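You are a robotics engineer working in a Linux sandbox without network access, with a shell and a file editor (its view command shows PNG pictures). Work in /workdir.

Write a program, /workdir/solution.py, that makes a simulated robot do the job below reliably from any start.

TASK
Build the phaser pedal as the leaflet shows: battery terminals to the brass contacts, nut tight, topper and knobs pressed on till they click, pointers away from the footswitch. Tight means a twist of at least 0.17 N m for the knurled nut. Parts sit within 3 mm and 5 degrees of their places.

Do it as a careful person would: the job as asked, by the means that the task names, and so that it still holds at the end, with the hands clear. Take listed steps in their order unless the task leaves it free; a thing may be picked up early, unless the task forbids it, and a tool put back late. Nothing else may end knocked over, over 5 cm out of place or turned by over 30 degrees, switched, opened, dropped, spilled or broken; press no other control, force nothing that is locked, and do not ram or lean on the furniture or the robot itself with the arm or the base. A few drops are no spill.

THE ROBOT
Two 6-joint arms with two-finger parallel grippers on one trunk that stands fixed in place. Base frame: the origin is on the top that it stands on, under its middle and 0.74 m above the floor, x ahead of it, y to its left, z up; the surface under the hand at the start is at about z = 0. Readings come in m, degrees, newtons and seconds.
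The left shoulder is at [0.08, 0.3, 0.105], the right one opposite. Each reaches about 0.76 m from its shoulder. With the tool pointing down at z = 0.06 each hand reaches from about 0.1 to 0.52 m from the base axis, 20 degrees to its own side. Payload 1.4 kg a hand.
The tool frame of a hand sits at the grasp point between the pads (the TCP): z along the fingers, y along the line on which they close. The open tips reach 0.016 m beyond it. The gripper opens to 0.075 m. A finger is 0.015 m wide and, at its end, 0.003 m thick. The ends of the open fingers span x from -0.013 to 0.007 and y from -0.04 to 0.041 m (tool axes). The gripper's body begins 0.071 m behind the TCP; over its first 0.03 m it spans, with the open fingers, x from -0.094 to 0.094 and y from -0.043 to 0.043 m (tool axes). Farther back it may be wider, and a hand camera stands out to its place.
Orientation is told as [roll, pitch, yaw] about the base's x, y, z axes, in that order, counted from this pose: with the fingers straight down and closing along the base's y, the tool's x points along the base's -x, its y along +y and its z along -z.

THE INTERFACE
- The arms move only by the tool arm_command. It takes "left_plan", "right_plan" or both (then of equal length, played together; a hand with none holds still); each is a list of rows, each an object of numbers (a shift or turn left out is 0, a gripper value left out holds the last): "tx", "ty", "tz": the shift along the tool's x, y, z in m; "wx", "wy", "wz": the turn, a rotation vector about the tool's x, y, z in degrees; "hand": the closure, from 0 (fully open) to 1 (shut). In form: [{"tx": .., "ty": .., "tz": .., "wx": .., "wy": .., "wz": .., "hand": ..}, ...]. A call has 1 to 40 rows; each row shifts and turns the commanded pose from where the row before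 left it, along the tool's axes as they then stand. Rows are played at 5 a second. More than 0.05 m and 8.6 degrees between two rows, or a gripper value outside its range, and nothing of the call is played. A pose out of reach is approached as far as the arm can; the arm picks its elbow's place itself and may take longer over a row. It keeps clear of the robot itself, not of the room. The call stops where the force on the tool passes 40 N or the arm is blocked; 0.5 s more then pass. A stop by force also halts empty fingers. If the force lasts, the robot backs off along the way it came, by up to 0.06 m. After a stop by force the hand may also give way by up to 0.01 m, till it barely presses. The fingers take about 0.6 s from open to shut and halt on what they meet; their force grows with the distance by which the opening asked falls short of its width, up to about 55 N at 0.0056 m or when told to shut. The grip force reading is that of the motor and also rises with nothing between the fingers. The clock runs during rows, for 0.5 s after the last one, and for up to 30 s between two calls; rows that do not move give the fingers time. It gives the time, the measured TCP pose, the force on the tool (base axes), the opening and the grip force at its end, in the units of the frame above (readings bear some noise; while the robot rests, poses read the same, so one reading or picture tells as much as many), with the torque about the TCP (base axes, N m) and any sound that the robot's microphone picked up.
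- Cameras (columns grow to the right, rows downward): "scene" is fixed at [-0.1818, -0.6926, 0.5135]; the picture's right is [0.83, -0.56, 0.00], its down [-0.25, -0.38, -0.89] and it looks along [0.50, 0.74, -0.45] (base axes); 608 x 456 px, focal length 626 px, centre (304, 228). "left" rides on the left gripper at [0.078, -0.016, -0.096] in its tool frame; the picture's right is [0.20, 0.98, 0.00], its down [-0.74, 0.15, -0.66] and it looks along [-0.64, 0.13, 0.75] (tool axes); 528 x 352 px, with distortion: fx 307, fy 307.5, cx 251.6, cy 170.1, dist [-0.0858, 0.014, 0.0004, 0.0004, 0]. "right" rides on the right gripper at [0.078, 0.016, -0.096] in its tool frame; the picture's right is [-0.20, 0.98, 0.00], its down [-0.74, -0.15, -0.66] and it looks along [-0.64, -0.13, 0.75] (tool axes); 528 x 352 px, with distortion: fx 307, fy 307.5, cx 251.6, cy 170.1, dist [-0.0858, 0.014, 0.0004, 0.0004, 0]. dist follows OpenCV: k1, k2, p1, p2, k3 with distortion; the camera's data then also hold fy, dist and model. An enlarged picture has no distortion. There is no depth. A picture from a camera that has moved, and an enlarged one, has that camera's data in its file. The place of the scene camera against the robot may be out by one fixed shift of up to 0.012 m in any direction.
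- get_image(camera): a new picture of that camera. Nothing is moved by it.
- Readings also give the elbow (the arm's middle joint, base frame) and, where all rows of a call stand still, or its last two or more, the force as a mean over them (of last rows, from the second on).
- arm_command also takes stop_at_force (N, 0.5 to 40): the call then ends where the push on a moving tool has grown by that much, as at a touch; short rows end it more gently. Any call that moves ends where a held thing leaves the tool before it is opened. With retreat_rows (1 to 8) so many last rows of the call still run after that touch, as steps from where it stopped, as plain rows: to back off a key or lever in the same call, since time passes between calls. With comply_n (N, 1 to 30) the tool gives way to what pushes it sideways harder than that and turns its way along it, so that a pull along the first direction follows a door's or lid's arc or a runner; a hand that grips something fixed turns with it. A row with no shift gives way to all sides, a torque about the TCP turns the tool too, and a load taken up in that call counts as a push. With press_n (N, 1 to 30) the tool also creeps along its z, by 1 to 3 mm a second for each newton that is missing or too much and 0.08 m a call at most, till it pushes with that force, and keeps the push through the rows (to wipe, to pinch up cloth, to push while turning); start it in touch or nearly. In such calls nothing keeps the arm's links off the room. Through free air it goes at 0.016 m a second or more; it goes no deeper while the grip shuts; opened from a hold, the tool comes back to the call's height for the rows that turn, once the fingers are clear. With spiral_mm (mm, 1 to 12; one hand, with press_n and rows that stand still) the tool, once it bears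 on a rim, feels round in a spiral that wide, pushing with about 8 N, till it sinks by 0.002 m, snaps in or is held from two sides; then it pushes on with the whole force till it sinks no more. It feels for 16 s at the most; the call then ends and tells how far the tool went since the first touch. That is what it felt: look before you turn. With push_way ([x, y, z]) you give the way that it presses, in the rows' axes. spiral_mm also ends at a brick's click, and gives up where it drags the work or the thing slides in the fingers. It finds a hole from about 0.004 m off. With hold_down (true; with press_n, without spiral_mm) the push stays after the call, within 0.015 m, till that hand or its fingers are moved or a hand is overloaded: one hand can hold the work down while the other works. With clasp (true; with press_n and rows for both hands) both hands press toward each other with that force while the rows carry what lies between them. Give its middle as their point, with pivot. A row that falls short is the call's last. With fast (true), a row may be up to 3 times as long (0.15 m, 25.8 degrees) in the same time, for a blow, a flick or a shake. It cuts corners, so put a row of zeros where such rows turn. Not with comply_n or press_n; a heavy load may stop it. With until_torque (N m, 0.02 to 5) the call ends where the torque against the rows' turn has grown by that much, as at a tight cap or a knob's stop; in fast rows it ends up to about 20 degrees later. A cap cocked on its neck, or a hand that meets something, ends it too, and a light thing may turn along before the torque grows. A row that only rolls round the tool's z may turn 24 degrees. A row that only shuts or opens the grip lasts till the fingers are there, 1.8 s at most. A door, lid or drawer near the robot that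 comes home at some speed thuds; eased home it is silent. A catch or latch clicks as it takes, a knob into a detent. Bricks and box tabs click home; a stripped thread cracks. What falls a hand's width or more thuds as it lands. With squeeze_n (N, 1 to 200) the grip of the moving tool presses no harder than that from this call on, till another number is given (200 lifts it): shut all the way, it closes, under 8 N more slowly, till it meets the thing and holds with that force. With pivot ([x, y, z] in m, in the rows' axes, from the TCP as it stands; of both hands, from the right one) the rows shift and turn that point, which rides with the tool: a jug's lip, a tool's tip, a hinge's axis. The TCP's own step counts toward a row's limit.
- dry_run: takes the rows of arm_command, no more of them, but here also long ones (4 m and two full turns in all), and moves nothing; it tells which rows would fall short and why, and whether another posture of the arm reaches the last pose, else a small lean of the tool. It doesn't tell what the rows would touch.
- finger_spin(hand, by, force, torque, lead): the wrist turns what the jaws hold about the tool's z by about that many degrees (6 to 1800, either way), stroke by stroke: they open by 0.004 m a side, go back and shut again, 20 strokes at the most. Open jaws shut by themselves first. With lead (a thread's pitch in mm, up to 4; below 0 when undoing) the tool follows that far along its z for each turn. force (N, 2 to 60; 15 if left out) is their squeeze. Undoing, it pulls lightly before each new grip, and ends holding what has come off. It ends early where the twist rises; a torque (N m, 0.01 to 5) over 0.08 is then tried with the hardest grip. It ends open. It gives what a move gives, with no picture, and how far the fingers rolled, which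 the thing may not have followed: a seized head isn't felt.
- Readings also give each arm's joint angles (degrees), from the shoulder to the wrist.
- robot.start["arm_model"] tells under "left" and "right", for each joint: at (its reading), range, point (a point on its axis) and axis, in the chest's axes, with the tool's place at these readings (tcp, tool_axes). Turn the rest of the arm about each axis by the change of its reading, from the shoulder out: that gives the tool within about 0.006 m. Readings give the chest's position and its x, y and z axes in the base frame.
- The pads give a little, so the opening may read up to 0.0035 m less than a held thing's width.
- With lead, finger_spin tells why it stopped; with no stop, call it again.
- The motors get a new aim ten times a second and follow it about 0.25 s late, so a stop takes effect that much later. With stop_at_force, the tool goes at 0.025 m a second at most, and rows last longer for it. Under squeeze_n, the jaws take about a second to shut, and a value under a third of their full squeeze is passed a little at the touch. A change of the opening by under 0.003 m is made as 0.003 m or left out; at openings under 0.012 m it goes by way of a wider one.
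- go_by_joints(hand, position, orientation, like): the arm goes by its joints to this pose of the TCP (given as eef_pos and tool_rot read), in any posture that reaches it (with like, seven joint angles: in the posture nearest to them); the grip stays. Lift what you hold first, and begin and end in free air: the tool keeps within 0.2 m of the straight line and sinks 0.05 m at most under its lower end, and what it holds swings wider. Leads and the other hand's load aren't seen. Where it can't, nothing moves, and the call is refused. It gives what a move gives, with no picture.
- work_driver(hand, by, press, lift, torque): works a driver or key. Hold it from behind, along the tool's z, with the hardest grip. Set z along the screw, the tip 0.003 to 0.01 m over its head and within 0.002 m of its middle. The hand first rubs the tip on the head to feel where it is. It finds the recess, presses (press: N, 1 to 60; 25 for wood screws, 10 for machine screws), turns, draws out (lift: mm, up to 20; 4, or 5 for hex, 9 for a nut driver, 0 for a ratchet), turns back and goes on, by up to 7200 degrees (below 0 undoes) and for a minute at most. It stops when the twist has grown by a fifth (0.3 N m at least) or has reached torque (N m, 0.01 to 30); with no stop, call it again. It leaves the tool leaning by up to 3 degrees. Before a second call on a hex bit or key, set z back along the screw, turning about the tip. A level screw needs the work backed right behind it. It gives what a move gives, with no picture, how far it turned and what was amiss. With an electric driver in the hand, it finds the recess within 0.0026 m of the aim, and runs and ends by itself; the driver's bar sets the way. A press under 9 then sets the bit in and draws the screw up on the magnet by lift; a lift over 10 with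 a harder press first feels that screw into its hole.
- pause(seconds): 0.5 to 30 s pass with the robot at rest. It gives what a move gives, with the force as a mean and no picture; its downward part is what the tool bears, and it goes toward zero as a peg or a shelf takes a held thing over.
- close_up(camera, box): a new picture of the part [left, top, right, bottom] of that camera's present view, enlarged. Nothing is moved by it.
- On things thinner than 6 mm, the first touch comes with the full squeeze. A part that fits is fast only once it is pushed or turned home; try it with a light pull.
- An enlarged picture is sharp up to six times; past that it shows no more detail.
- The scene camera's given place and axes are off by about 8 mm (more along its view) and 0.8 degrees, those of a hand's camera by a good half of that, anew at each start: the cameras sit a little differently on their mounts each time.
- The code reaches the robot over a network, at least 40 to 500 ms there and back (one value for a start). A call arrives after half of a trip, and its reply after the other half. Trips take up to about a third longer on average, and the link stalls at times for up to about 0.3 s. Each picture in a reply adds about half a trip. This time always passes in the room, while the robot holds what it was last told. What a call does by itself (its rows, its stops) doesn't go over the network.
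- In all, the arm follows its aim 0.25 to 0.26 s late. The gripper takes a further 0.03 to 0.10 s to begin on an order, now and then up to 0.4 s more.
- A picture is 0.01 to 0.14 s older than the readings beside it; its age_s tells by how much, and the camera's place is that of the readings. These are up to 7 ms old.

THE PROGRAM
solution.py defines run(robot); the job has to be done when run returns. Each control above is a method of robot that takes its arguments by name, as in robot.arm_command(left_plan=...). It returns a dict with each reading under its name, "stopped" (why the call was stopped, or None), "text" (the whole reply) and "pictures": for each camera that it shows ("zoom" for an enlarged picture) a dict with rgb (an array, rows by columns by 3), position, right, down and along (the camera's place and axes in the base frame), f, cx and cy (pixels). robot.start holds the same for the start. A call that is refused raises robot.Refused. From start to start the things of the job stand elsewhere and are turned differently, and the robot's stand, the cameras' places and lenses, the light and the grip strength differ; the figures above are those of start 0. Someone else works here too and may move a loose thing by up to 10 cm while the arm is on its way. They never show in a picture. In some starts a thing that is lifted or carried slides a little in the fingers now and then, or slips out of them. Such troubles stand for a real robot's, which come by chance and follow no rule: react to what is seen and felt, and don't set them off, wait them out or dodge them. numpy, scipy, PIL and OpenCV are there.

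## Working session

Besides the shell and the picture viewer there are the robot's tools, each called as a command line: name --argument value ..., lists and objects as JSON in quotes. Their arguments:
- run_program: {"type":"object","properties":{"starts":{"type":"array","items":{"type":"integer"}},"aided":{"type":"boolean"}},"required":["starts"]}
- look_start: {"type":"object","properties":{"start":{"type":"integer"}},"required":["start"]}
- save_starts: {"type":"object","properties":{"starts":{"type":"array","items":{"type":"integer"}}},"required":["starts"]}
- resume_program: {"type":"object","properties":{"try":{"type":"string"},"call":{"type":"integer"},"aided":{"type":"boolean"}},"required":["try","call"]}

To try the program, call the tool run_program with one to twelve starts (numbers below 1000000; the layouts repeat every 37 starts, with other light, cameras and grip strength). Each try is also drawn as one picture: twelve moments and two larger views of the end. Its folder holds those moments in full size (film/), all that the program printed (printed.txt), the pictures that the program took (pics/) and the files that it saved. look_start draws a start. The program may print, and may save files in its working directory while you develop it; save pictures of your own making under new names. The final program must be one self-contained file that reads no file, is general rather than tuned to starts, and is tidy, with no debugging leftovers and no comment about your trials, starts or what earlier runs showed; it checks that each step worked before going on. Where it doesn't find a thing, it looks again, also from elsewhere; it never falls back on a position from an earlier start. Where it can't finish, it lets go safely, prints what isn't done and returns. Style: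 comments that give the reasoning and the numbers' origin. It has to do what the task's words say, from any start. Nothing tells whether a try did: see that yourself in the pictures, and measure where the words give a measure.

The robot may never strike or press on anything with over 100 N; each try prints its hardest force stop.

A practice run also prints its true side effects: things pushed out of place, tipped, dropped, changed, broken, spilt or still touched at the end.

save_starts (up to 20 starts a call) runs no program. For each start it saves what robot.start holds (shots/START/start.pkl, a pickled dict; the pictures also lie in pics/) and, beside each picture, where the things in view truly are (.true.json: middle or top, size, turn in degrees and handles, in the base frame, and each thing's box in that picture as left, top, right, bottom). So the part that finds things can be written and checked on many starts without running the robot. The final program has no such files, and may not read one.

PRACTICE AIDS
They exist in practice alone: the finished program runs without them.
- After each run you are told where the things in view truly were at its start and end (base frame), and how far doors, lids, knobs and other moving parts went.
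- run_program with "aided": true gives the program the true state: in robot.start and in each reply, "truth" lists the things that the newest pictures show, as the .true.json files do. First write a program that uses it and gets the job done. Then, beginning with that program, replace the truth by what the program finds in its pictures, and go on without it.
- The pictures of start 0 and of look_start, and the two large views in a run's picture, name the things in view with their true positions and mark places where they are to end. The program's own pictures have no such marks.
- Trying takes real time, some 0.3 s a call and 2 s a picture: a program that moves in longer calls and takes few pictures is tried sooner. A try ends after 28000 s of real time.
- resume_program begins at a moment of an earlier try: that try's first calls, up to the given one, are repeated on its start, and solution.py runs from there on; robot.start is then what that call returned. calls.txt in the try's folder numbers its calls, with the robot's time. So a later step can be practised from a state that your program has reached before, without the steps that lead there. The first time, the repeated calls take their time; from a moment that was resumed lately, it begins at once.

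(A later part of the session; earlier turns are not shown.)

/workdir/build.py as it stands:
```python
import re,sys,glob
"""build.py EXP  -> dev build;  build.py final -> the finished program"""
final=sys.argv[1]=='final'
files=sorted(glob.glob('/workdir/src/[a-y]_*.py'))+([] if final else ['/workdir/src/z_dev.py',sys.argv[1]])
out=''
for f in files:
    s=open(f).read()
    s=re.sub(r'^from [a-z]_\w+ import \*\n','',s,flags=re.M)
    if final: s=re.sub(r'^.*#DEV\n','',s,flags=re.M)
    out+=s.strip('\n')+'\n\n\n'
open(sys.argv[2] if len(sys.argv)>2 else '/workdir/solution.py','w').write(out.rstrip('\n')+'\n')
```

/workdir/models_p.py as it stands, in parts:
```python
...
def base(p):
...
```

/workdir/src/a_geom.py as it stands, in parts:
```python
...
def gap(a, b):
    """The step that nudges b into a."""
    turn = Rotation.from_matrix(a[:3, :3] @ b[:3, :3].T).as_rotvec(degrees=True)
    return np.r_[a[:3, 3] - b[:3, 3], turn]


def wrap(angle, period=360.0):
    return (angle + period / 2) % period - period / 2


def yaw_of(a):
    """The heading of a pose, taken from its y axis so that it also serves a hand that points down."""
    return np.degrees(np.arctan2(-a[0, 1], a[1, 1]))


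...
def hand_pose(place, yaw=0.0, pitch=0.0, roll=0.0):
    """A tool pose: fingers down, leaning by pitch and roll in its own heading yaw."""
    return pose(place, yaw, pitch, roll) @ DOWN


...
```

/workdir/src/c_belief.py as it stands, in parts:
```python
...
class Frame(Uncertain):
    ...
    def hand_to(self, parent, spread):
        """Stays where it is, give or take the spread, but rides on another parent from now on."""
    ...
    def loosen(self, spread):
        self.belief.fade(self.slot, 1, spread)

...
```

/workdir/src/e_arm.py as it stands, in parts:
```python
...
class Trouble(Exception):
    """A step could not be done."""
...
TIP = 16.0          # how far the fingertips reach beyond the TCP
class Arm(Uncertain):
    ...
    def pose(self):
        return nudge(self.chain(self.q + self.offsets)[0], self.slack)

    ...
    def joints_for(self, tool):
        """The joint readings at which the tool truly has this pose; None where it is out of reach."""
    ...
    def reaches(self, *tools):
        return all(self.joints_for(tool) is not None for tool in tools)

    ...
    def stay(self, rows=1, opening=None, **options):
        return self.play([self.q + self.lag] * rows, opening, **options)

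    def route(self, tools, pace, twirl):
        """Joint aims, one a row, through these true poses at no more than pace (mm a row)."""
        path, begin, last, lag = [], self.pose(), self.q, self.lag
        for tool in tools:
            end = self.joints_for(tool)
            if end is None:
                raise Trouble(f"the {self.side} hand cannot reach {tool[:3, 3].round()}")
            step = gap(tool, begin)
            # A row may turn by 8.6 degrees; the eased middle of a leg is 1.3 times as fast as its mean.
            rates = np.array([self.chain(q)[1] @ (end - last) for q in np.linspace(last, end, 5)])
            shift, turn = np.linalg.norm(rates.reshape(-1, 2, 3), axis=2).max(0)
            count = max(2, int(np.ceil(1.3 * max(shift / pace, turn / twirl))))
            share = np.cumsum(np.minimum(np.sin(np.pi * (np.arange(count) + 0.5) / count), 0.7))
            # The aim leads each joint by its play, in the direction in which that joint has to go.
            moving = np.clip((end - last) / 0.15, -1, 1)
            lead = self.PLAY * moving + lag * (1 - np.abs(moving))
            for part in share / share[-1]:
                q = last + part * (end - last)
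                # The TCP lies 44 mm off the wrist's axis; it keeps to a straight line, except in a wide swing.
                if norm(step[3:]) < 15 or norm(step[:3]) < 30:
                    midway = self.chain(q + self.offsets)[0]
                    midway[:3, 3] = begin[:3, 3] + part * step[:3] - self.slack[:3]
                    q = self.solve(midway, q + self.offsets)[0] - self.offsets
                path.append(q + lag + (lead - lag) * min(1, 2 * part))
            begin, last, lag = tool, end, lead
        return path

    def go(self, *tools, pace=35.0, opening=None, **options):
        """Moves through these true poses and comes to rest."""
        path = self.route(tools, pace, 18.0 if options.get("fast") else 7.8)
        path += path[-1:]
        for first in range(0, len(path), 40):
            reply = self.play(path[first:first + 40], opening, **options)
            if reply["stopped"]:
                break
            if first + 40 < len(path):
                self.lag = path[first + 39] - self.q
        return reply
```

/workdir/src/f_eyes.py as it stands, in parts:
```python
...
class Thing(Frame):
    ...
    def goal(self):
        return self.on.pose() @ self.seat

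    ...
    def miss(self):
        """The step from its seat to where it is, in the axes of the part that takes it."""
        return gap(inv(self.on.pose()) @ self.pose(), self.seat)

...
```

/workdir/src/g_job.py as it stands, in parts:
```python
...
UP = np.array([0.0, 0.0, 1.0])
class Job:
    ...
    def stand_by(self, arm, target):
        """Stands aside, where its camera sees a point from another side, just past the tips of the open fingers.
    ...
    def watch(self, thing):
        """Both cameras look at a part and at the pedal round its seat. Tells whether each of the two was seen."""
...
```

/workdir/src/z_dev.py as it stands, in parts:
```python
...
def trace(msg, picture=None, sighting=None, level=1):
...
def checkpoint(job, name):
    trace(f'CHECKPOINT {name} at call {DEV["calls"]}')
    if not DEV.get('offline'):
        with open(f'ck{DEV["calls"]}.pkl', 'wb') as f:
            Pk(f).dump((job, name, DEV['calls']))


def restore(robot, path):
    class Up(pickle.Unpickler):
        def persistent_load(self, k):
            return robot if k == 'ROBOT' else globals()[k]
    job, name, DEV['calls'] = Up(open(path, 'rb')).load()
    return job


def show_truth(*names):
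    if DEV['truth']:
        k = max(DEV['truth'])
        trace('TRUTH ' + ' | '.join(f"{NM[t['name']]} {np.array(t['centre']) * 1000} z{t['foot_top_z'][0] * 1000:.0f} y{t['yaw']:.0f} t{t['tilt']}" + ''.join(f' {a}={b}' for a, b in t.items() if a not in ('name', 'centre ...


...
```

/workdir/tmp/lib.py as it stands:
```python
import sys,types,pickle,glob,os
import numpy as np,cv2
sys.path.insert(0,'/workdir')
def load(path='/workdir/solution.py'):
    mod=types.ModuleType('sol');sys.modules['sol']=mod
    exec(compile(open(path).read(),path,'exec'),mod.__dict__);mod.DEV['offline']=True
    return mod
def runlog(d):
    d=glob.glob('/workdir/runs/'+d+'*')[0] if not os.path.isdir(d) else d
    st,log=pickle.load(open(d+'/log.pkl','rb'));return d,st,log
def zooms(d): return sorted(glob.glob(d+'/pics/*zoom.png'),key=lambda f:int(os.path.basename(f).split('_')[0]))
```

```bash
cd /workdir; cat runs/016_start1/printed.txt | cut -c1-300 | tail -40; echo; cat runs/015_start1/trace.txt | cut -c1-420 | tail -50; cat shots/1/*scene*.true.json 2>/dev/null | head -c 1500; ls shots/1 shots/1/pics
```

```text
240   0.0 q6 69 tool [253.55 -34.99  71.26]
241 252.2 roll 40 -> tool [252.66 -34.87  70.47] -63 q6 109 M [-0.06, -0.02, 0.09] F [-3.0, -2.3, 1.9]
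242 252.2 miss [ -0.01   0.45   5.95   0.76   0.33 -37.22]
242 252.2 TRUTH base [302. -36.  34.] z0 y-93 t0 | nut [253. -34.  59.] z55 y-41 t0
243 254.2 open tool [253.53 -35.63  71.52]
245 257.7 roll -180 -> tool [256.06 -30.7   66.65] 78 q6 -22 M [0.1, 0.01, -0.01] F [-1.0, -1.3, 0.9]
246 257.7 miss [  0.43   0.45   6.3   -0.32   0.08 -38.03]
246 257.7 TRUTH base [302. -36.  34.] z0 y-93 t0 | nut [253. -34.  59.] z55 y-41 t0
249 263.2 roll 180 -> tool [252.68 -29.91  64.89] -71 q6 117 M [-0.15, -0.01, -0.01] F [2.7, 4.3, 4.3]
250 263.2 miss [  0.16   0.97   6.49  -0.33  -0.84 174.98]
250 263.2 TRUTH base [302. -36.  34.] z0 y-93 t0 | nut [253. -34.  59.] z54 y177 t0
251 265.1 open tool [251.93 -28.98  66.21]
Traceback (most recent call last):
  File "solution.py", line 1408, in run
    main(robot)
    ~~~~^^^^^^^
  File "solution.py", line 1434, in main
    arm.go(goal, pace=10)
    ~~~~~~^^^^^^^^^^^^^^^
  File "solution.py", line 771, in go
    path = self.route(tools, pace)
  File "solution.py", line 751, in route
    raise Trouble(f"the {self.side} hand cannot reach {tool[:3, 3].round()}")
<run_path>.Trouble: the right hand cannot reach [254. -34.  73.]

real 24.59601593017578 cpu 1.365696238

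230 243.2    see base r11 0.33/0.83 s2 len 264 d[ 0.29  0.13 -0.26 -0.04 -0.02  0.03]
230 243.2    see shell r11 0.53/0.81 s16 len 442 d[-0.59  0.22  0.51  0.08 -0.01  0.01]
230 243.2    see nut r11 0.51/0.80 s0 len 118 d[-0.02  0.03  0.05 -0.01 -0.01  0.21]
231 243.2    see shell l12 0.33/0.78 s3 len 168 d[ 0.09 -0.09 -0.1  -0.05 -0.01  0.  ]
231 243.2   watch nut: miss [-0.3  -0.58 20.93 -0.24 -0.13  0.25] doubt [0.22 0.17 0.33 0.28 0.24 0.42]
233 245.3    see base r13 0.32/0.83 s20 len 236 d[ 1.18 -0.95 -0.1  -0.07 -0.08 -0.14]
233 245.3    see shell r13 0.55/0.81 s12 len 405 d[-0.5   0.12  0.59  0.12  0.02 -0.06]
233 245.3    see nut r13 0.52/0.81 s0 len 119 d[-0.    0.02  0.01  0.1  -0.04  0.05]
234 245.3    see shell l14 0.27/0.79 s2 len 107 d[ 0.04 -0.04 -0.05 -0.05 -0.   -0.01]
234 245.3   watch nut: miss [-0.52  0.15  9.24 -0.2   0.32  0.11] doubt [0.21 0.16 0.32 0.27 0.23 0.39]
236 247.4    see base r15 0.33/0.82 s3 len 267 d[ 0.27 -0.25 -0.09 -0.01  0.06 -0.05]
236 247.4    see shell r15 0.55/0.82 s15 len 409 d[-0.54  0.2   0.52  0.04 -0.07  0.01]
236 247.4    see nut r15 0.54/0.82 s0 len 119 d[-0.02  0.01  0.02  0.    0.05  0.09]
237 247.4    see shell l16 0.26/0.78 s1 len 102 d[ 0.02 -0.02 -0.02 -0.03  0.   -0.  ]
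237 247.4   watch nut: miss [-0.3   0.53  7.81 -0.17  0.19 -0.07] doubt [0.19 0.15 0.3  0.25 0.21 0.36]
238 250.3       arm_command press_n=4 F[1.6 3.2 5.6] M[-0.25 -0.02 -0.01] w22.4 None | 
239 250.3    see base r17 0.34/0.81 s2 len 279 d[ 0.38  0.09 -0.34 -0.03  0.05  0.12]
239 250.3    see shell r17 0.54/0.82 s12 len 420 d[-0.45  0.09  0.29  0.03 -0.08 -0.01]
239 250.3    see nut r17 0.53/0.81 s0 len 118 d[ 0.04 -0.01 -0.08  0.47  0.06  0.5 ]
240 250.3    see shell l18 0.26/0.76 s1 len 101 d[ 0.01 -0.24  0.   -0.02  0.01  0.01]
240 250.3   watch nut: miss [-0.24  0.43  6.32  0.37  0.2   0.32] doubt [0.3  0.24 0.46 0.54 0.48 0.75]
240 250.3 TRUTH base [302. -36.  34.] z0 y-93 t0 | nut [253. -34.  59.] z55 y-1 t0
240 250.3 CHECKPOINT nut on at call 240
241 316.7       finger_spin hand=right by=360 force=15 lead=2 F[ 0.  -0.1 -0.7] M[ 0.04  0.06 -0.01] w75.0 None | fingers rolled: 3.0 strokes: 3
241 316.7 tool [253.69 -34.83  64.94] -71 q6 118
242 316.7    see shell r19 0.47/0.82 s3 len 295 d[ 0.98 -0.59 -0.44 -0.36 -0.05  0.47]
242 316.7    see nut r19 0.56/0.80 s0 len 150 d[ 0.16 -0.02  0.2  -0.11 -0.55 -0.43]
243 316.7    see shell l20 0.28/0.71 s3 len 130 d[-0.4   0.49 -0.07  0.01 -0.01  0.34]
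243 316.7    see nut l20 0.18/0.28 s2 len 36 d[ 0.13 -0.26 -0.6  -0.23  0.06  0.  ] FAILED
243 316.7   watch nut: miss [-0.06  0.42  6.52  0.3  -0.3  -0.17] doubt [0.16 0.42 0.54 0.43 0.5  0.79]
243 316.7 TRUTH base [303. -36.  34.] z0 y-92 t0 | nut [254. -35.  59.] z55 y-3 t0
243 316.7 CHECKPOINT spun at call 243
244 393.6       finger_spin hand=right by=360 force=15 lead=2 F[-0.2  0.4  0.8] M[-0.01  0.02 -0.01] w75.0 None | fingers rolled: 3.0 strokes: 3
244 393.6 tool [254.58 -36.04  66.26] -72 q6 118
245 393.6    see shell r21 0.47/0.82 s0 len 285 d[ 0.14  0.02 -0.12  0.03  0.06  0.41]
245 393.6    see nut r21 0.54/0.80 s2 len 147 d[ 0.76 -0.04  0.04 -0.15  0.27 -3.61]
246 393.6    see shell l22 0.27/0.68 s4 len 118 d[ 0.16  0.2  -0.1   0.02 -0.01  0.26]
246 393.6    see nut l22 0.28/0.75 s45 len 48 d[ 0.83  1.33  0.92 -0.35  0.4  -0.49]
246 393.6   watch nut: miss [ 0.87  1.25  7.41 -0.15  0.36 -4.01] doubt [0.14 0.25 0.23 0.35 0.45 0.75]
246 393.6 TRUTH base [304. -36.  34.] z0 y-91 t0 | nut [255. -35.  59.] z55 y-4 t0
246 393.6 CHECKPOINT spun at call 246
247 469.6       finger_spin hand=right by=360 force=15 lead=2 F[0.4 0.4 2. ] M[0.   0.06 0.04] w75.0 None | fingers rolled: 3.0 strokes: 3
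247 469.6 tool [254.64 -39.06  65.53] -73 q6 118
248 469.6    see shell r23 0.42/0.82 s10 len 278 d[ 2.26  0.02 -0.51 -0.2   0.03  0.3 ]
248 469.6    see nut r23 0.52/0.77 s8 len 153 d[-1.06 -0.87 -0.67  0.51 -0.49  6.59]
249 469.6    see shell l24 0.25/0.74 s13 len 107 d[ 0.44  0.66 -0.12  0.03 -0.01  0.45]
249 469.6    see nut l24 0.42/0.73 s2 len 50 d[-0.17 -0.32 -0.45  0.05  0.1  -0.32]
249 469.6   watch nut: miss [-0.23  0.25  6.56  0.34 -0.    2.15] doubt [0.14 0.23 0.22 0.35 0.44 0.74]
249 469.6 TRUTH base [305. -36.  34.] z0 y-91 t0 | nut [256. -35.  59.] z55 y-5 t0
249 469.6 CHECKPOINT spun at call 249
shots/1:
pics
start.pkl

shots/1/pics:
000_left.json
000_left.png
000_left.true.json
000_right.json
000_right.png
000_right.true.json
000_scene.json
000_scene.png
000_scene.true.json
```

```bash
cd /workdir; cat runs/017_start1/printed.txt | cut -c1-250 | tail -32; python3 - <<'E'
import pickle
st,log=pickle.load(open('/workdir/runs/015_start1/log.pkl','rb'))
for e in log:
    if e[0]=='call' and e[1]=='finger_spin':
        print(e[3]['text']); print({k:v for k,v in e[3].items() if k not in('text','truth') and not k.startswith(('left','chest'))}); 
        print([t for t in e[3].get('truth',[]) if 'nut' in t['name'] or 'base' in t['name']]); break
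E
```

```text
245 258.1 miss [-0.31  0.4   6.51  0.58  0.02  1.4 ] tool-nut [-1.32  0.85  9.37] q6 -71
245 258.1 TRUTH base [302. -36.  34.] z0 y-93 t0 | nut [253. -34.  59.] z55 y-1 t0
248 268.7 M [-0.07, -0.05, 0.07] F [0.9, 1.8, 5.9]
250 268.7 miss [  -0.26    0.47    5.99   -0.42    0.41 -175.64] tool-nut [-1.06  1.49 15.87] q6 92
250 268.7 TRUTH base [302. -36.  34.] z0 y-93 t0 | nut [253. -34.  59.] z54 y-178 t0
254 274.5 miss [  -0.05    0.38    5.91    0.55    1.03 -174.11] tool-nut [-3.33 24.59 12.45] q6 -75
254 274.5 TRUTH base [302. -36.  34.] z0 y-93 t0 | nut [253. -34.  59.] z54 y-175 t0
257 285.8 M [0.08, -0.12, 0.05] F [-3.8, 6.5, 4.9]
259 285.8 miss [ 2.8  -4.86  4.53 -0.38  0.71  5.03] tool-nut [-12.36  11.75  12.78] q6 87
259 285.8 TRUTH base [306. -44.  34.] z0 y-88 t0 | nut [257. -46.  59.] z54 y30 t0
263 291.4 miss [ 2.8  -4.86  4.53 -0.38  0.71  5.03] tool-nut [12.42  7.77 13.85] q6 -79
263 291.4 TRUTH base [308. -59.  34.] z0 y-77 t0 | nut [260. -70.  59.] z54 y22 t0
266 303.3 M [-0.08, 0.08, 0.04] F [1.4, 3.1, 5.0]
268 303.3 miss [  10.79  -49.14    5.52    2.26  -12.47 -174.84] tool-nut [-2.72 23.23 11.33] q6 83
268 303.3 TRUTH base [305. -69.  34.] z0 y-69 t0 | nut [259. -87.  59.] z54 y55 t0
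272 308.8 miss [  10.79  -49.14    5.52    2.26  -12.47 -174.84] tool-nut [-18.82 -26.28  13.6 ] q6 -85
272 308.8 TRUTH base [ 298. -101.   34.] z0 y-48 t0 | nut [ 262. -134.   59.] z54 y89 t0
275 317.4 M [-0.02, -0.01, 0.02] F [1.5, 0.7, 0.5]
277 317.4 miss [ 21.62 -43.36   4.33   8.14  -1.92   5.24] tool-nut [-5.2  -2.49 18.28] q6 77
277 317.4 TRUTH base [ 298. -101.   34.] z0 y-48 t0 | nut [ 262. -134.   59.] z54 y89 t0
281 322.7 miss [ 21.62 -43.36   4.33   8.14  -1.92   5.24] tool-nut [ 0.2   0.89 18.16] q6 -87
281 322.7 TRUTH base [ 298. -101.   34.] z0 y-48 t0 | nut [ 262. -134.   59.] z54 y89 t0
284 330.9 M [-0.03, 0.02, 0.01] F [1.6, 1.8, 0.4]
286 330.9 miss [  21.71  -41.7     3.35   -1.42  -11.33 -174.45] tool-nut [-0.17 -1.07 18.15] q6 76
286 330.9 TRUTH base [ 298. -101.   34.] z0 y-48 t0 | nut [ 262. -134.   59.] z54 y89 t0
290 336.2 miss [  21.71  -41.7     3.35   -1.42  -11.33 -174.45] tool-nut [ 0.41 -1.07 20.64] q6 -87
290 336.2 TRUTH base [ 298. -101.   34.] z0 y-48 t0 | nut [ 262. -134.   59.] z54 y89 t0
293 344.5 M [-0.03, -0.02, 0.03] F [0.2, 1.4, -1.1]
295 344.5 miss [ 20.98 -41.69   2.35   7.84  -1.49   5.61] tool-nut [ 0.36  0.01 17.24] q6 76
295 344.5 TRUTH base [ 298. -101.   34.] z0 y-48 t0 | nut [ 262. -134.   59.] z54 y89 t0
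real 152.83110737800598 cpu 5.009290125
time_s: 316.7
left_eef_pos: [0.2028, 0.1446, 0.1562]
left_tool_rot: [-0.5, -12.6, -52.8]
left_force: [0.6, -0.3, 0.9]
left_mean force: [0.15, 0.04, 0.17]
left_moment: [-0.01, 0.04, 0.02]
left_gripper_width: 0.075
left_grip_force: 0.0
left_joint angles: [47.2, -14.8, 0.0, 109.5, 72.8, 88.3, -5.5]
left_elbow: [0.0281, 0.335, 0.36]
right_eef_pos: [0.254, -0.0332, 0.0668]
right_tool_rot: [0.5, 1.0, -70.7]
right_force: [0.0, -0.1, -0.7]
right_mean force: [-0.48, -0.21, -0.33]
right_moment: [0.04, 0.06, -0.01]
right_gripper_width: 0.075
right_grip_force: 0.0
right_joint angles: [46.8, 8.3, 0.0, 109.2, 61.6, 89.3, 117.5]
right_elbow: [0.0999, -0.2571, 0.3659]
chest position: [-0.0, 0.0001, 0.105]
chest axes: [[1.0, 0.0, 0.0], [0.0, 1.0, 0.0], [0.0, 0.0, 1.0]]
fingers rolled: 3.0
strokes: 3
{'stopped': None, 'time_s': 316.7, 'right_eef_pos': [0.254, -0.0332, 0.0668], 'right_tool_rot': [0.5, 1.0, -70.7], 'right_force': [0.0, -0.1, -0.7], 'right_mean force': [-0.48, -0.21, -0.33], 'right_moment': [0.04, 0.06, -0.01], 'right_gripper_width': 0.075, 'right_grip_force': 0.0, 'right_joint angles': [46.8, 8.3, 0.0, 109.2, 61.6, 89.3, 117.5], 'right_elbow': [0.0999, -0.2571, 0.3659], 'fingers rolled': 3.0, 'strokes': 3}
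[{'name': 'pedal base', 'centre': [0.303, -0.036, 0.034], 'size': [0.064, 0.15, 0.067], 'yaw': -92.0, 'tilt': 0, 'foot_top_z': [0.0, 0.067]}, {'name': 'knurled nut', 'centre': [0.254, -0.035, 0.059], 'size': [0.025, 0.025, 0.009], 'yaw': -3.0, 'tilt': 0, 'foot_top_z': [0.055, 0.064]}]
```

View /workdir/runs/015_start1/film.png

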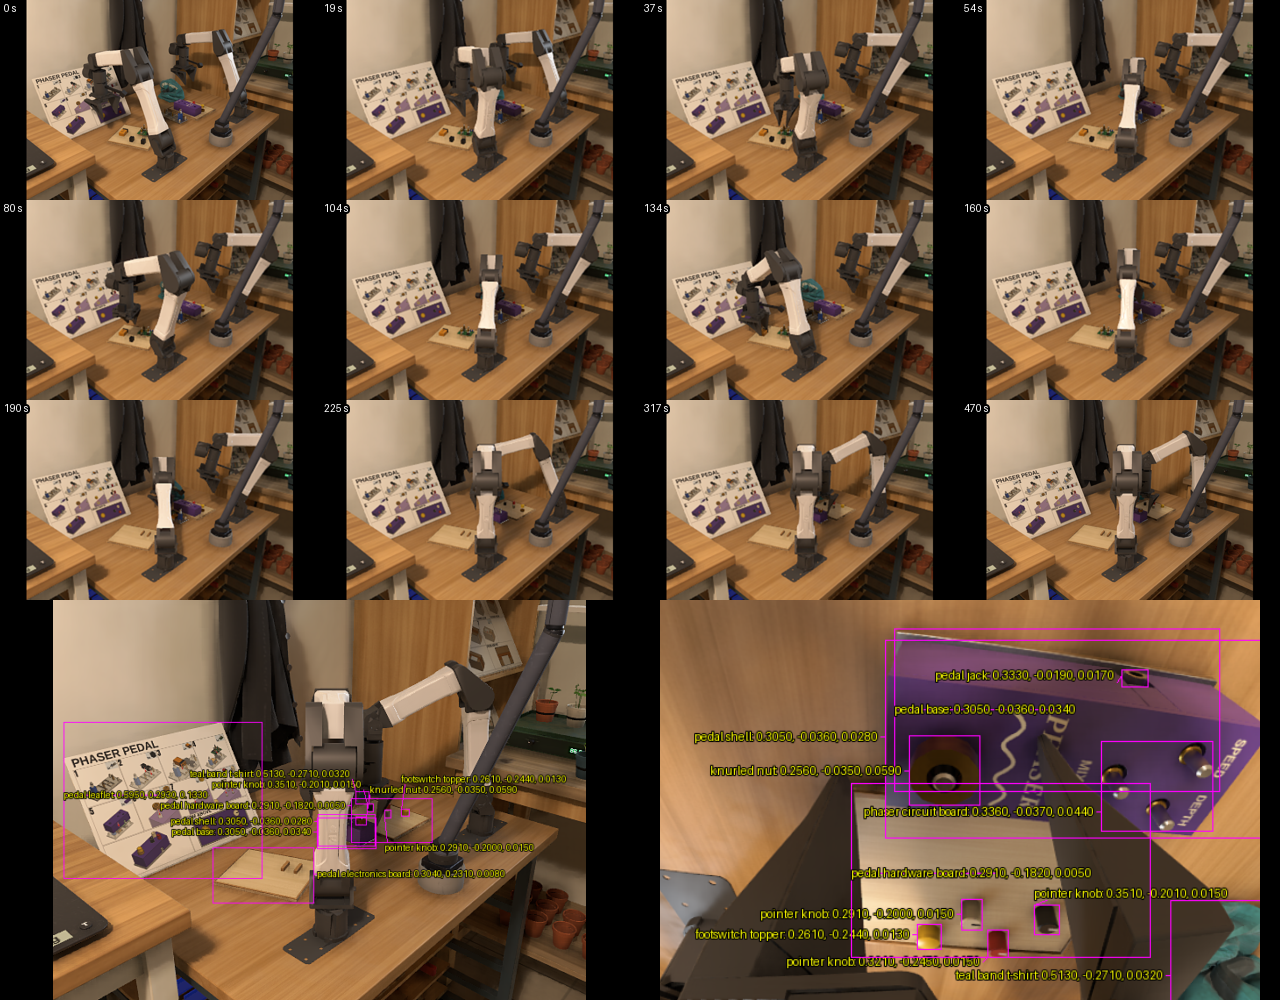

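```bash
cd /workdir; python3 - <<'E'
s=open('src/e_arm.py').read()
s=s.replace('''    def route(self, tools, pace, twirl):
        """Joint aims, one a row, through these true poses at no more than pace (mm a row)."""''','''    def route(self, tools, pace):
        """Joint aims, one a row, through these true poses at no more than pace (mm a row)."""''')
s=s.replace("max(shift / pace, turn / twirl)","max(shift / pace, turn / 7.8)")
s=s.replace('''        path = self.route(tools, pace, 18.0 if options.get("fast") else 7.8)
        path += path[-1:]
''','''        return self.run(self.route(tools, pace), opening, **options)

    def roll(self, begin, by, twirl=7.5, **options):
        """Turns the tool about its own axis, from the true pose begin, at twirl degrees a row."""
        turns = np.linspace(0, by, int(np.ceil(abs(by) / twirl)) + 1)
        aims = [self.joints_for(begin @ pose(yaw=turn)) for turn in turns]
        if any(q is None for q in aims):
            raise Trouble(f"the {self.side} hand cannot turn that far")
        lead = self.PLAY * np.clip(np.gradient(aims, axis=0) / 0.05, -1, 1)
        return self.run(list(aims + lead)[1:], **options)

    def run(self, path, opening=None, **options):
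        """Plays a path of any length and comes to rest."""
        path = path + path[-1:]
''')
open('src/e_arm.py','w').write(s)
E
cat > tmp/exp.py <<'E'
def main(robot):
    job = restore(robot, '/workdir/runs/015_start1/ck240.pkl')
    nut, arm = job.nut, job.arms[1]
    job.stand_by(job.arms[0], nut.goal()[:3, 3] + 10 * UP)
    def look(tag):
        job.base.loosen([1, 1, 0, 0, 0, 1])
        ok = job.watch(nut)
        trace(f'{tag} miss {nut.miss()} tool-nut {arm.pose()[:3, 3] - nut.pose()[:3, 3]} q6 {arm.q[5]:.0f}')
        if not all(ok):
            raise Trouble('lost')
    def at(yaw, up=2.0):
        return hand_pose(np.r_[nut.goal()[:2, 3], nut.pose()[2, 3] + TIP + up], yaw)
    way = nut.pose()[:2, 3] - arm.points[0, :2]; mid = np.degrees(np.arctan2(way[1], way[0]))
    for k in range(7):
        nut.hand_to(job.base, [.3, .3, .5, 1, 1, 2]); arm.load = None
        arm.run([arm.q + arm.lag] * 3, 44)
        start = mid + 100; start += wrap(yaw_of(nut.pose()) + 15 - start, 30)
        now = yaw_of(arm.pose())
        arm.roll(at(now, 5), -((start - now) % 360))
        look('back')
        arm.go(at(start), pace=10)
        trace(f'   before grip {gap(arm.pose(), at(start))}')
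        arm.stay(opening=0, squeeze_n=20); nut.hand_to(arm, [.5, .5, .5, 1, 1, 5]); arm.load = nut
        by = max(b for b in range(100, 250, 5) if arm.reaches(at(start) @ pose(yaw=b), at(start) @ pose(yaw=b - 30)))
        r = arm.roll(at(start), by - 5, press_n=8, until_torque=0.3)
        trace(f'by {by} M {r["right_moment"]} F {r["right_force"]} {r["stopped"]}')
        nut.loosen([1, 1, 1, 1, 1, 3])
        look('turned'); show_truth('nut', 'base')
        checkpoint(job, 'stroke')
E
python3 build.py tmp/exp.py
```

```text
(no output)
```

resume_program --try "015_start1" --call 240 --aided true

```text
start 1: the program ran to its end; ended at 345 s after 41 calls; force stops 0; side effects: phaser shell is still touched; phaser nut is still touched; picture: runs/018_start1/film.png
truly, at the start (base frame, m): pedal base middle [0.302, -0.036, 0.034], turned -93.0 degrees; pedal jack middle [0.233, 0.246, 0.016], turned -68.0 degrees; pedal jack middle [0.284, 0.267, 0.016], turned -68.0 degrees; block battery middle [0.358, 0.253, 0.015], turned -68.0 degrees; phaser circuit board middle [0.278, 0.188, 0.032], turned -68.0 degrees; pedal shell middle [0.291, -0.143, 0.027], turned -90.0 degrees; knurled nut middle [0.231, -0.2, 0.011], turned 0.0 degrees; footswitch topper middle [0.261, -0.244, 0.013], turned 0.0 degrees; pointer knob middle [0.321, -0.245, 0.015], turned -90.0 degrees; teal band t-shirt middle [0.513, -0.271, 0.032], its own corners (two of the hem, then the upper outer ends) [[0.434, -0.275, 0.001], [0.506, -0.267, 0.001], [0.562, -0.369, 0.001], [0.458, -0.194, 0.001]], the middle of its top edge [0.597, -0.293, 0.005], 21% lying open; pedal electronics board middle [0.304, 0.231, 0.008], turned -68.0 degrees; pedal leaflet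 middle [0.595, 0.293, 0.133], turned -91.0 degrees; pedal hardware board middle [0.291, -0.183, 0.005], turned -90.0 degrees; lantern pane middle [0.363, 0.447, -0.217], turned -90.0 degrees; lantern pane middle [0.311, 0.447, -0.217], turned -90.0 degrees; lantern glass board middle [0.285, 0.355, -0.24], turned -90.0 degrees
truly, at the end (base frame, m): pedal base middle [0.301, -0.041, 0.034], turned -89.0 degrees; pedal jack middle [0.328, -0.023, 0.017], turned 91.0 degrees; phaser circuit board middle [0.332, -0.041, 0.044], turned -88.0 degrees; pedal shell middle [0.301, -0.042, 0.028], turned -88.0 degrees; knurled nut middle [0.252, -0.043, 0.058], turned 102.0 degrees; footswitch topper middle [0.261, -0.244, 0.013], turned 0.0 degrees; pointer knob middle [0.321, -0.245, 0.015], turned -90.0 degrees; pedal hardware board middle [0.291, -0.182, 0.005], turned -90.0 degrees; pedal electronics board middle [0.304, 0.231, 0.008], turned -68.0 degrees; teal band t-shirt middle [0.513, -0.271, 0.032], its own corners (two of the hem, then the upper outer ends) [[0.434, -0.275, 0.001], [0.506, -0.267, 0.001], [0.562, -0.369, 0.001], [0.458, -0.194, 0.001]], the middle of its top edge [0.597, -0.293, 0.005], 21% lying open; pedal leaflet middle [0.595, 0.293, 0.133], turned -91.0 degrees
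245 261.3 back miss [-0.19  0.61  6.45  0.23  0.05  1.64] tool-nut [ 0.19  0.05 11.75] q6 -101
248 272.6 by 230 M [-0.11, 0.04, 0.05] F [1.8, -2.0, 9.9] None
250 272.6 turned miss [  0.     0.39   5.68   0.26  -0.63 141.65] tool-nut [ 0.63 -1.16 15.85] q6 108
250 272.6 TRUTH base [302. -36.  34.] z0 y-93 t0 | nut [253. -34.  59.] z54 y140 t0
254 282.1 back miss [  0.25   0.53   5.76  -0.13   0.1  143.02] tool-nut [-8.31 22.2  13.61] q6 -92
257 291.7 by 220 M [-0.2, 0.02, 0.03] F [-0.1, 0.3, -1.5] stopped in row 11 (right hand): the torque grew by the amount asked; the commanded pose is now the measured one
259 291.7 turned miss [ 0.06 -0.26  5.59  0.24  0.28 84.6 ] tool-nut [ -1.58 -15.64  12.69] q6 -28
259 291.7 TRUTH base [302. -37.  34.] z0 y-92 t0 | nut [253. -36.  59.] z54 y115 t0
263 297.0 back miss [ 0.28  0.1   5.62  0.17  0.1  85.78] tool-nut [ 0.56  0.19 17.95] q6 -96
266 311.3 by 225 M [0.0, -0.04, 0.07] F [0.7, -2.4, 10.9] None
268 311.3 turned miss [  -0.3     0.7     5.69    0.05    0.57 -139.9 ] tool-nut [ 0.04  0.24 12.4 ] q6 107
268 311.3 TRUTH base [302. -37.  34.] z0 y-92 t0 | nut [253. -36.  58.] z54 y-84 t0
272 320.6 back miss [  -0.34    0.51    5.11    0.08    0.14 -141.54] tool-nut [-3.62 17.39 14.03] q6 -81
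275 335.7 by 210 M [-0.04, -0.14, 0.07] F [-1.8, 1.6, 8.7] None
277 335.7 turned miss [-0.46  0.81  5.31  0.43 -0.04 11.44] tool-nut [-5.09  9.61 12.31] q6 107
277 335.7 TRUTH base [302. -38.  34.] z0 y-91 t0 | nut [253. -37.  58.] z53 y97 t0
281 344.6 back miss [-0.46  0.81  5.31  0.43 -0.04 11.44] tool-nut [ 5.45 25.91 14.71] q6 -84
Traceback (most recent call last):
  File "solution.py", line 1428, in run
    main(robot)
    ~~~~^^^^^^^
  File "solution.py", line 1456, in main
    look('back')
    ~~~~^^^^^^^^
  File "solution.py", line 1446, in look
    raise Trouble('lost')
<run_path>.Trouble: lost

real 181.10540795326233 cpu 4.127104395
```

```bash
cd /workdir; cat runs/018_start1/trace.txt | grep -v "   see" | cut -c1-400 | head -40; python3 - <<'E'
import pickle,numpy as np
np.set_printoptions(precision=1,suppress=True,linewidth=200)
st,log=pickle.load(open('/workdir/runs/018_start1/log.pkl','rb'))
n=240
for e in log:
    if e[0]=='call':
        n+=1
        if e[1]=='arm_command':
            r=e[3];k=e[2];rows=k.get('right_plan') or k.get('left_plan')
            print(n,'L' if 'left_plan' in k else 'R',len(rows),r['time_s'],np.array(r['right_eef_pos'])*1000,r['right_tool_rot'],r['right_joint angles'],r['right_force'],round(r['right_gripper_width']*1000,1), [l for l in r['text'].split('\n') if not l.startswith(('time_s','left_','right_','chest'))])
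E
```

```text
240   0.0   standby -26 0 -20 [101.92 171.03 226.4 ]
245 261.3   watch nut: miss [-0.19  0.61  6.45  0.23  0.05  1.64] doubt [0.24 0.18 0.33 0.49 0.47 0.81]
245 261.3 back miss [-0.19  0.61  6.45  0.23  0.05  1.64] tool-nut [ 0.19  0.05 11.75] q6 -101
246 263.3    before grip [-0.8  -1.18 -3.23 -0.04  0.02 -0.02]
247 265.6       arm_command squeeze_n=20 F[-2.7 -3.9  0.3] M[-0.01 -0.03 -0.03] w23.0 None | 
248 272.6       arm_command press_n=8 until_torque=0.3 F[ 1.8 -2.   9.9] M[-0.11  0.04  0.05] w22.7 None | 
248 272.6 by 230 M [-0.11, 0.04, 0.05] F [1.8, -2.0, 9.9] None
250 272.6   watch nut: miss [  0.     0.39   5.68   0.26  -0.63 141.65] doubt [0.15 0.22 0.23 0.32 0.37 0.73]
250 272.6 turned miss [  0.     0.39   5.68   0.26  -0.63 141.65] tool-nut [ 0.63 -1.16 15.85] q6 108
250 272.6 TRUTH base [302. -36.  34.] z0 y-93 t0 | nut [253. -34.  59.] z54 y140 t0
250 272.6 CHECKPOINT stroke at call 250
254 282.1   watch nut: miss [  0.25   0.53   5.76  -0.13   0.1  143.02] doubt [0.22 0.17 0.34 0.54 0.53 0.88]
254 282.1 back miss [  0.25   0.53   5.76  -0.13   0.1  143.02] tool-nut [-8.31 22.2  13.61] q6 -92
255 284.5    before grip [  6.23 -13.77  -4.9   -2.98  -1.11  -0.62]
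256 286.8       arm_command squeeze_n=20 F[-3.4 -2.2 -0.3] M[ 0.04 -0.08 -0.08] w22.7 None | 
257 291.7       arm_command press_n=8 until_torque=0.3 F[-0.1  0.3 -1.5] M[-0.2   0.02  0.03] w22.7 stopped in row 11 (right hand): the torque grew by the amount asked; the commanded pose is now the measured one | stopped in row 11 (right hand): the torque grew by the amount asked; the commanded pose is now the measured one
257 291.7 by 220 M [-0.2, 0.02, 0.03] F [-0.1, 0.3, -1.5] stopped in row 11 (right hand): the torque grew by the amount asked; the commanded pose is now the measured one
259 291.7   watch nut: miss [ 0.06 -0.26  5.59  0.24  0.28 84.6 ] doubt [0.13 0.15 0.14 0.4  0.39 0.73]
259 291.7 turned miss [ 0.06 -0.26  5.59  0.24  0.28 84.6 ] tool-nut [ -1.58 -15.64  12.69] q6 -28
259 291.7 TRUTH base [302. -37.  34.] z0 y-92 t0 | nut [253. -36.  59.] z54 y115 t0
259 291.7 CHECKPOINT stroke at call 259
263 297.0   watch nut: miss [ 0.28  0.1   5.62  0.17  0.1  85.78] doubt [0.21 0.18 0.34 0.5  0.47 0.83]
263 297.0 back miss [ 0.28  0.1   5.62  0.17  0.1  85.78] tool-nut [ 0.56  0.19 17.95] q6 -96
264 299.1    before grip [ 0.09 -0.32 -1.03 -0.11  0.2   0.2 ]
265 301.5       arm_command squeeze_n=20 F[ 0.  -0.4  0.2] M[-0.02 -0.02  0.04] w24.1 None | 
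266 311.3       arm_command press_n=8 until_torque=0.3 F[ 0.7 -2.4 10.9] M[ 0.   -0.04  0.07] w22.7 None | 
266 311.3 by 225 M [0.0, -0.04, 0.07] F [0.7, -2.4, 10.9] None
268 311.3   watch nut: miss [  -0.3     0.7     5.69    0.05    0.57 -139.9 ] doubt [0.18 0.25 0.24 0.33 0.37 0.73]
268 311.3 turned miss [  -0.3     0.7     5.69    0.05    0.57 -139.9 ] tool-nut [ 0.04  0.24 12.4 ] q6 107
268 311.3 TRUTH base [302. -37.  34.] z0 y-92 t0 | nut [253. -36.  58.] z54 y-84 t0
268 311.3 CHECKPOINT stroke at call 268
272 320.6   watch nut: miss [  -0.34    0.51    5.11    0.08    0.14 -141.54] doubt [0.13 0.13 0.13 0.32 0.34 0.66]
272 320.6 back miss [  -0.34    0.51    5.11    0.08    0.14 -141.54] tool-nut [-3.62 17.39 14.03] q6 -81
273 322.9    before grip [ 2.54 -3.27 -5.01 -1.07 -0.03 -0.36]
274 325.1       arm_command squeeze_n=20 F[-3.  -1.7  1. ] M[ 0.03 -0.05 -0.02] w24.4 None | 
275 335.7       arm_command press_n=8 until_torque=0.3 F[-1.8  1.6  8.7] M[-0.04 -0.14  0.07] w22.4 None | 
275 335.7 by 210 M [-0.04, -0.14, 0.07] F [-1.8, 1.6, 8.7] None
277 335.7   watch nut: miss [-0.46  0.81  5.31  0.43 -0.04 11.44] doubt [0.19 0.27 0.25 0.34 0.39 0.81]
277 335.7 turned miss [-0.46  0.81  5.31  0.43 -0.04 11.44] tool-nut [-5.09  9.61 12.31] q6 107
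277 335.7 TRUTH base [302. -38.  34.] z0 y-91 t0 | nut [253. -37.  58.] z53 y97 t0
241 L 6 252.9 [254.3 -33.6  73. ] [0.9, 0.3, -22.6] [46.4, 15.8, 0.0, 98.6, 65.0, 89.4, 69.1] [1.7, 2.8, 5.5] 22.4 ["left joints allow a turn about the tool's z of: [130.0, -40.0]"]
242 R 4 255.4 [253.6 -33.2  73.3] [0.8, 0.3, -22.5] [46.6, 15.7, 0.0, 98.5, 65.1, 89.4, 69.1] [-0.1, -1.1, 0.3] 44.2 ["right joints allow a turn about the tool's z of: [40.0, -200.0]"]
243 R 26 261.3 [254.  -32.1  67.8] [-0.7, -0.1, 162.7] [61.5, 11.1, 0.0, 105.5, 62.8, 89.8, -101.2] [-0.2, 1.1, 0.3] 44.2 ["right joints allow a turn about the tool's z of: [230.0, -10.0]"]
246 R 3 263.3 [253.1 -34.   70.8] [-0.5, -0.4, 163.1] [61.3, 10.7, 0.0, 105.2, 63.7, 89.5, -101.8] [-0.8, -0.1, -1.1] 44.2 ["right joints allow a turn about the tool's z of: [230.0, -10.0]"]
247 R 1 265.6 [253.3 -33.3  73.7] [-0.6, -0.5, 163.2] [61.2, 10.6, 0.0, 104.6, 64.3, 89.4, -101.9] [-2.7, -3.9, 0.3] 23.0 ["right joints allow a turn about the tool's z of: [230.0, -10.0]"]
248 R 31 272.6 [252.9 -33.4  70.4] [1.5, 1.6, -61.6] [46.3, 8.4, 0.0, 108.4, 61.3, 88.9, 107.9] [1.8, -2.0, 9.9] 22.7 ["right joints allow a turn about the tool's z of: [0.0, -240.0]"]
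251 R 4 275.4 [253.3 -33.5  71.3] [1.5, 1.8, -61.7] [46.1, 8.3, 0.0, 108.3, 61.4, 88.8, 107.9] [0.3, 0.5, -0.3] 43.7 ["right joints allow a turn about the tool's z of: [0.0, -240.0]"]
252 R 30 282.1 [246.3 -11.5  68.5] [-3.5, -2.5, 155.6] [63.2, 12.9, 0.0, 102.9, 60.8, 87.4, -92.2] [-1.2, 6.0, 5.9] 43.7 ["right joints allow a turn about the tool's z of: [220.0, -20.0]"]
255 R 5 284.5 [260.5 -47.9  67.7] [1.6, 2.0, 153.8] [60.4, 12.3, 0.0, 104.5, 64.7, 92.1, -93.4] [-0.8, -0.8, 1.2] 43.7 ["right joints allow a turn about the tool's z of: [220.0, -20.0]"]
256 R 1 286.8 [265.1 -42.6  67.1] [0.2, 2.4, 153.9] [60.4, 12.5, 0.0, 104.4, 63.1, 92.4, -93.5] [-3.4, -2.2, -0.3] 22.7 ["right joints allow a turn about the tool's z of: [220.0, -20.0]"]
257 R 30 291.7 [252.3 -51.1  68.2] [-1.1, 2.4, 84.9] [57.2, 20.2, 0.0, 94.2, 67.1, 92.1, -27.7] [-0.1, 0.3, -1.5] 22.7 ["right joints allow a turn about the tool's z of: [150.0, -90.0]", 'stopped in row 11 (right hand): the torque grew by the amount asked; the commanded pose is now the measured one']
260 R 4 294.2 [252.9 -51.1  68. ] [-1.2, 2.3, 84.7] [57.0, 20.2, 0.0, 94.2, 67.1, 92.1, -27.7] [-0.5, -0.7, 0.9] 43.7 ["right joints allow a turn about the tool's z of: [150.0, -90.0]"]
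261 R 11 297.0 [253.8 -34.   73.1] [-0.4, -0.2, 157.7] [61.4, 11.5, 0.0, 103.7, 64.5, 89.7, -96.3] [0.3, 1.9, 0.0] 43.7 ["right joints allow a turn about the tool's z of: [220.0, -20.0]"]
264 R 3 299.1 [253.  -34.6  72.1] [-0.2, -0.6, 158.2] [61.3, 11.5, 0.0, 103.9, 64.5, 89.4, -96.9] [0.0, 1.3, 0.4] 43.7 ["right joints allow a turn about the tool's z of: [220.0, -20.0]"]
265 R 1 301.5 [253.1 -34.5  72.8] [-0.4, -0.7, 158.2] [61.2, 11.3, 0.0, 103.9, 64.5, 89.3, -96.9] [0.0, -0.4, 0.2] 24.1 ["right joints allow a turn about the tool's z of: [220.0, -20.0]"]
266 R 31 311.3 [251.8 -34.   66.5] [0.9, 1.7, -61.2] [46.2, 8.9, 0.0, 108.7, 61.0, 88.7, 107.4] [0.7, -2.4, 10.9] 22.7 ["right joints allow a turn about the tool's z of: [0.0, -240.0]"]
269 R 4 314.1 [252.7 -33.6  67.5] [1.2, 2.0, -61.2] [46.0, 8.8, 0.0, 108.7, 60.8, 88.5, 107.3] [1.6, 0.1, 0.9] 43.7 ["right joints allow a turn about the tool's z of: [0.0, -240.0]"]
270 R 29 320.6 [250.7 -18.2  68.2] [-2.9, -2.2, 143.9] [62.4, 14.0, 0.0, 101.5, 61.3, 88.2, -81.3] [-3.0, 2.2, 5.6] 43.7 ["right joints allow a turn about the tool's z of: [210.0, -30.0]"]
273 R 4 322.9 [257.1 -39.3  67. ] [0.7, 0.2, 143.1] [60.6, 14.5, 0.0, 101.5, 64.8, 90.1, -82.5] [-0.6, 1.3, 1.8] 43.7 ["right joints allow a turn about the tool's z of: [210.0, -30.0]"]
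274 R 1 325.1 [259.  -41.6  67. ] [0.7, 1.0, 143.5] [60.5, 14.3, 0.0, 101.9, 64.6, 90.9, -82.9] [-3.0, -1.7, 1.0] 24.4 ["right joints allow a turn about the tool's z of: [210.0, -30.0]"]
275 R 29 335.7 [248.3 -26.9  66.4] [0.8, 4.2, -60.9] [46.3, 9.1, 0.0, 109.1, 59.8, 86.2, 107.2] [-1.8, 1.6, 8.7] 22.4 ["right joints allow a turn about the tool's z of: [10.0, -240.0]"]
278 R 4 338.1 [255.3 -24.5  67. ] [2.3, 4.0, -61.3] [46.0, 9.1, 0.0, 108.9, 58.5, 86.9, 107.4] [0.4, 2.8, 9.4] 44.5 ["right joints allow a turn about the tool's z of: [10.0, -240.0]"]
279 R 29 344.6 [258.3  -8.7  69. ] [-5.9, -1.5, 146.8] [62.5, 13.7, 0.0, 102.0, 58.3, 89.1, -84.2] [-1.9, 7.5, 6.8] 44.2 ["right joints allow a turn about the tool's z of: [210.0, -30.0]"]
```

```bash
cd /workdir/tmp; cat moves.py; cat > cum.py <<'E'
from lib import *
S=load();globals().update({k:v for k,v in S.__dict__.items() if not k.startswith('__')})
d,st,log=runlog(sys.argv[1]);side=sys.argv[2]
def meas(r):
    ro,p,y=r[side+'_tool_rot'];return hand_pose(1000*np.array(r[side+'_eef_pos']),y,p,ro)
C=meas(st);n=0;last=C
for e in log:
    if e[0]!='call':continue
    n+=1
    if e[1]=='arm_command' and side+'_plan' in e[2]:
        C0=C;C1=last
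        for w in e[2][side+'_plan']:
            T=np.eye(4);T[:3,3]=[1000*w.get(k,0) for k in('tx','ty','tz')];T[:3,:3]=Rotation.from_rotvec([w.get(k,0) for k in('wx','wy','wz')],degrees=True).as_matrix();C=C@T;C1=C1@T
        M=meas(e[3]);o={k:v for k,v in e[2].items() if not k.endswith('plan') and k!='push_way'}
        print(n,len(e[2][side+'_plan']),'move',np.round(gap(C,C0)[:3]),'meas-cum',np.round(gap(M,C),1),'meas-rebased',np.round(gap(M,C1),1),o or '',e[3]['stopped'] or '')
        last=M
        if e[3]['stopped']:C=M
E
python3 cum.py 014_start1 right | cut -c1-220
```

```text
from lib import *
S=load()
def moves(run):
    d,st,log=runlog(run)
    class Rb: start=st
    b=S.Belief();A={h:S.Arm(Rb,b,h) for h in('left','right')};out=[];n=0
    for e in log:
        if e[0]!='call':continue
        n+=1;_,name,k,r=e
        if name=='close_up':
            a=A[k['camera']];was=a.q;a.note(S.camera_pose(r['zoom'])@S.inv(a.told_mount),a.q)
            if out and out[-1]['side']==a.side: out[-1].setdefault('after',a.q)
            continue
        h=k.get('hand') or ('left' if 'left_plan' in k else 'right');a=A[h];q0,aim0=a.q,a.aim;path=[]
        T=a.chain(a.aim)[0]
        for row in k.get(h+'_plan',[]):
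            D=np.eye(4);D[:3,3]=[1000*row[x] for x in('tx','ty','tz')];D[:3,:3]=S.Rotation.from_rotvec([row[x] for x in('wx','wy','wz')],degrees=True).as_matrix();T=T@D
            a.aim=a.solve(T,a.aim)[0];path.append(a.aim)
        a.take(r)
        special='press_n' in k or name!='arm_command' or r['stopped']
        out.append(dict(n=n,side=h,q0=q0,q1=a.q,aim0=aim0,aim1=a.aim,path=path,special=special,J=a.chain(a.q)[1],F=a.force))
        if special:a.resume()
    return out
if __name__=='__main__':
  for m in moves(sys.argv[1]):
    if int(sys.argv[2])<=m['n']<=int(sys.argv[3]):
        print(m['n'],m['side'][0],len(m['path']),'S' if m['special'] else ' ','da',m['aim1']-m['aim0'],'dq',m['q1']-m['q0'],'e',m['aim1']-m['q1'],'creep',np.abs(m.get('after',m['q1'])-m['q1']).max().round(2))
12 12 move [-220.   81.   36.] meas-cum [2.1 2.2 0.5 0.5 0.  0.2] meas-rebased [2.1 2.2 0.5 0.5 0.  0.2]  
20 10 move [ 19. 128.  -9.] meas-cum [-0.5 -0.8  1.1 -0.2 -0.  -0.2] meas-rebased [-2.1 -3.1 -0.5 -0.6 -0.  -0.5]  
22 6 move [ -15. -114.   10.] meas-cum [ 0.9  0.3  1.2 -0.3  0.  -0.1] meas-rebased [ 1.9  1.  -0.2 -0.1  0.1  0.2]  
179 9 move [109.  61. -50.] meas-cum [-1.9 -0.3  1.7 -0.   0.3  0.4] meas-rebased [-2.9 -0.3  0.9  0.3  0.3  0.4]  
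181 5 move [  2.  -1. -35.] meas-cum [ 0.   0.3  3.  -0.  -0.3 -0.2] meas-rebased [ 2.1  0.5  1.3 -0.  -0.6 -0.5]  
183 5 move [ -2.  -1. -35.] meas-cum [-0.7 -0.1  2.8  0.1 -0.4 -0.2] meas-rebased [-0.8 -0.4 -0.2  0.1 -0.1 -0.1]  
185 1 move [0. 0. 0.] meas-cum [-0.5  0.3  1.   0.1 -0.2 -0. ] meas-rebased [ 0.2  0.4 -1.8  0.   0.2  0.2] {'squeeze_n': 25.0} 
187 10 move [ 12. 108.  81.] meas-cum [ 0.2 -0.7 -2.9 -0.1 -0.1 -0. ] meas-rebased [ 0.8 -0.8 -4.1 -0.2  0.1  0. ]  
190 5 move [ -3.  -1. -43.] meas-cum [-0.  -2.3 -5.  -0.7  0.6 -0.1] meas-rebased [-0.3 -1.5 -2.1 -0.6  0.8 -0.1]  
193 3 move [ 2.  1. -1.] meas-cum [-0.2 -1.3 -6.  -0.7  0.6 -0.2] meas-rebased [-0.2  0.9 -1.   0.   0.  -0.1]  
196 3 move [ 1. -0. -3.] meas-cum [-0.2 -0.9 -5.  -0.8  0.6 -0.1] meas-rebased [ 0.   0.4  1.  -0.1  0.   0.1]  
199 3 move [-0. -1. -2.] meas-cum [-0.4 -0.8 -4.3 -0.9  0.5 -0. ] meas-rebased [-0.1  0.1  0.7 -0.1 -0.1  0. ]  
202 10 move [  0.  -0. -28.] meas-cum [ 0.1 -0.7  0.2  0.  -0.2 -0.3] meas-rebased [ 0.8  0.6  4.4  0.9 -0.7 -0.3]  
205 7 move [0. 0. 0.] meas-cum [-0.5 -0.1 -0.8  0.1 -0.2 -0.2] meas-rebased [-0.6  0.6 -1.   0.1 -0.   0.1] {'press_n': 5} 
208 1 move [0. 0. 0.] meas-cum [-0.7 -0.3 -0.4  0.  -0.2 -0.3] meas-rebased [-0.2 -0.2  0.4 -0.1  0.  -0.1]  
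209 4 move [-0. -0. 71.] meas-cum [ -0.9  -0.2 -10.5  -0.4   0.3  -0.2] meas-rebased [ -0.    0.1 -10.   -0.4   0.5   0.1]  
```

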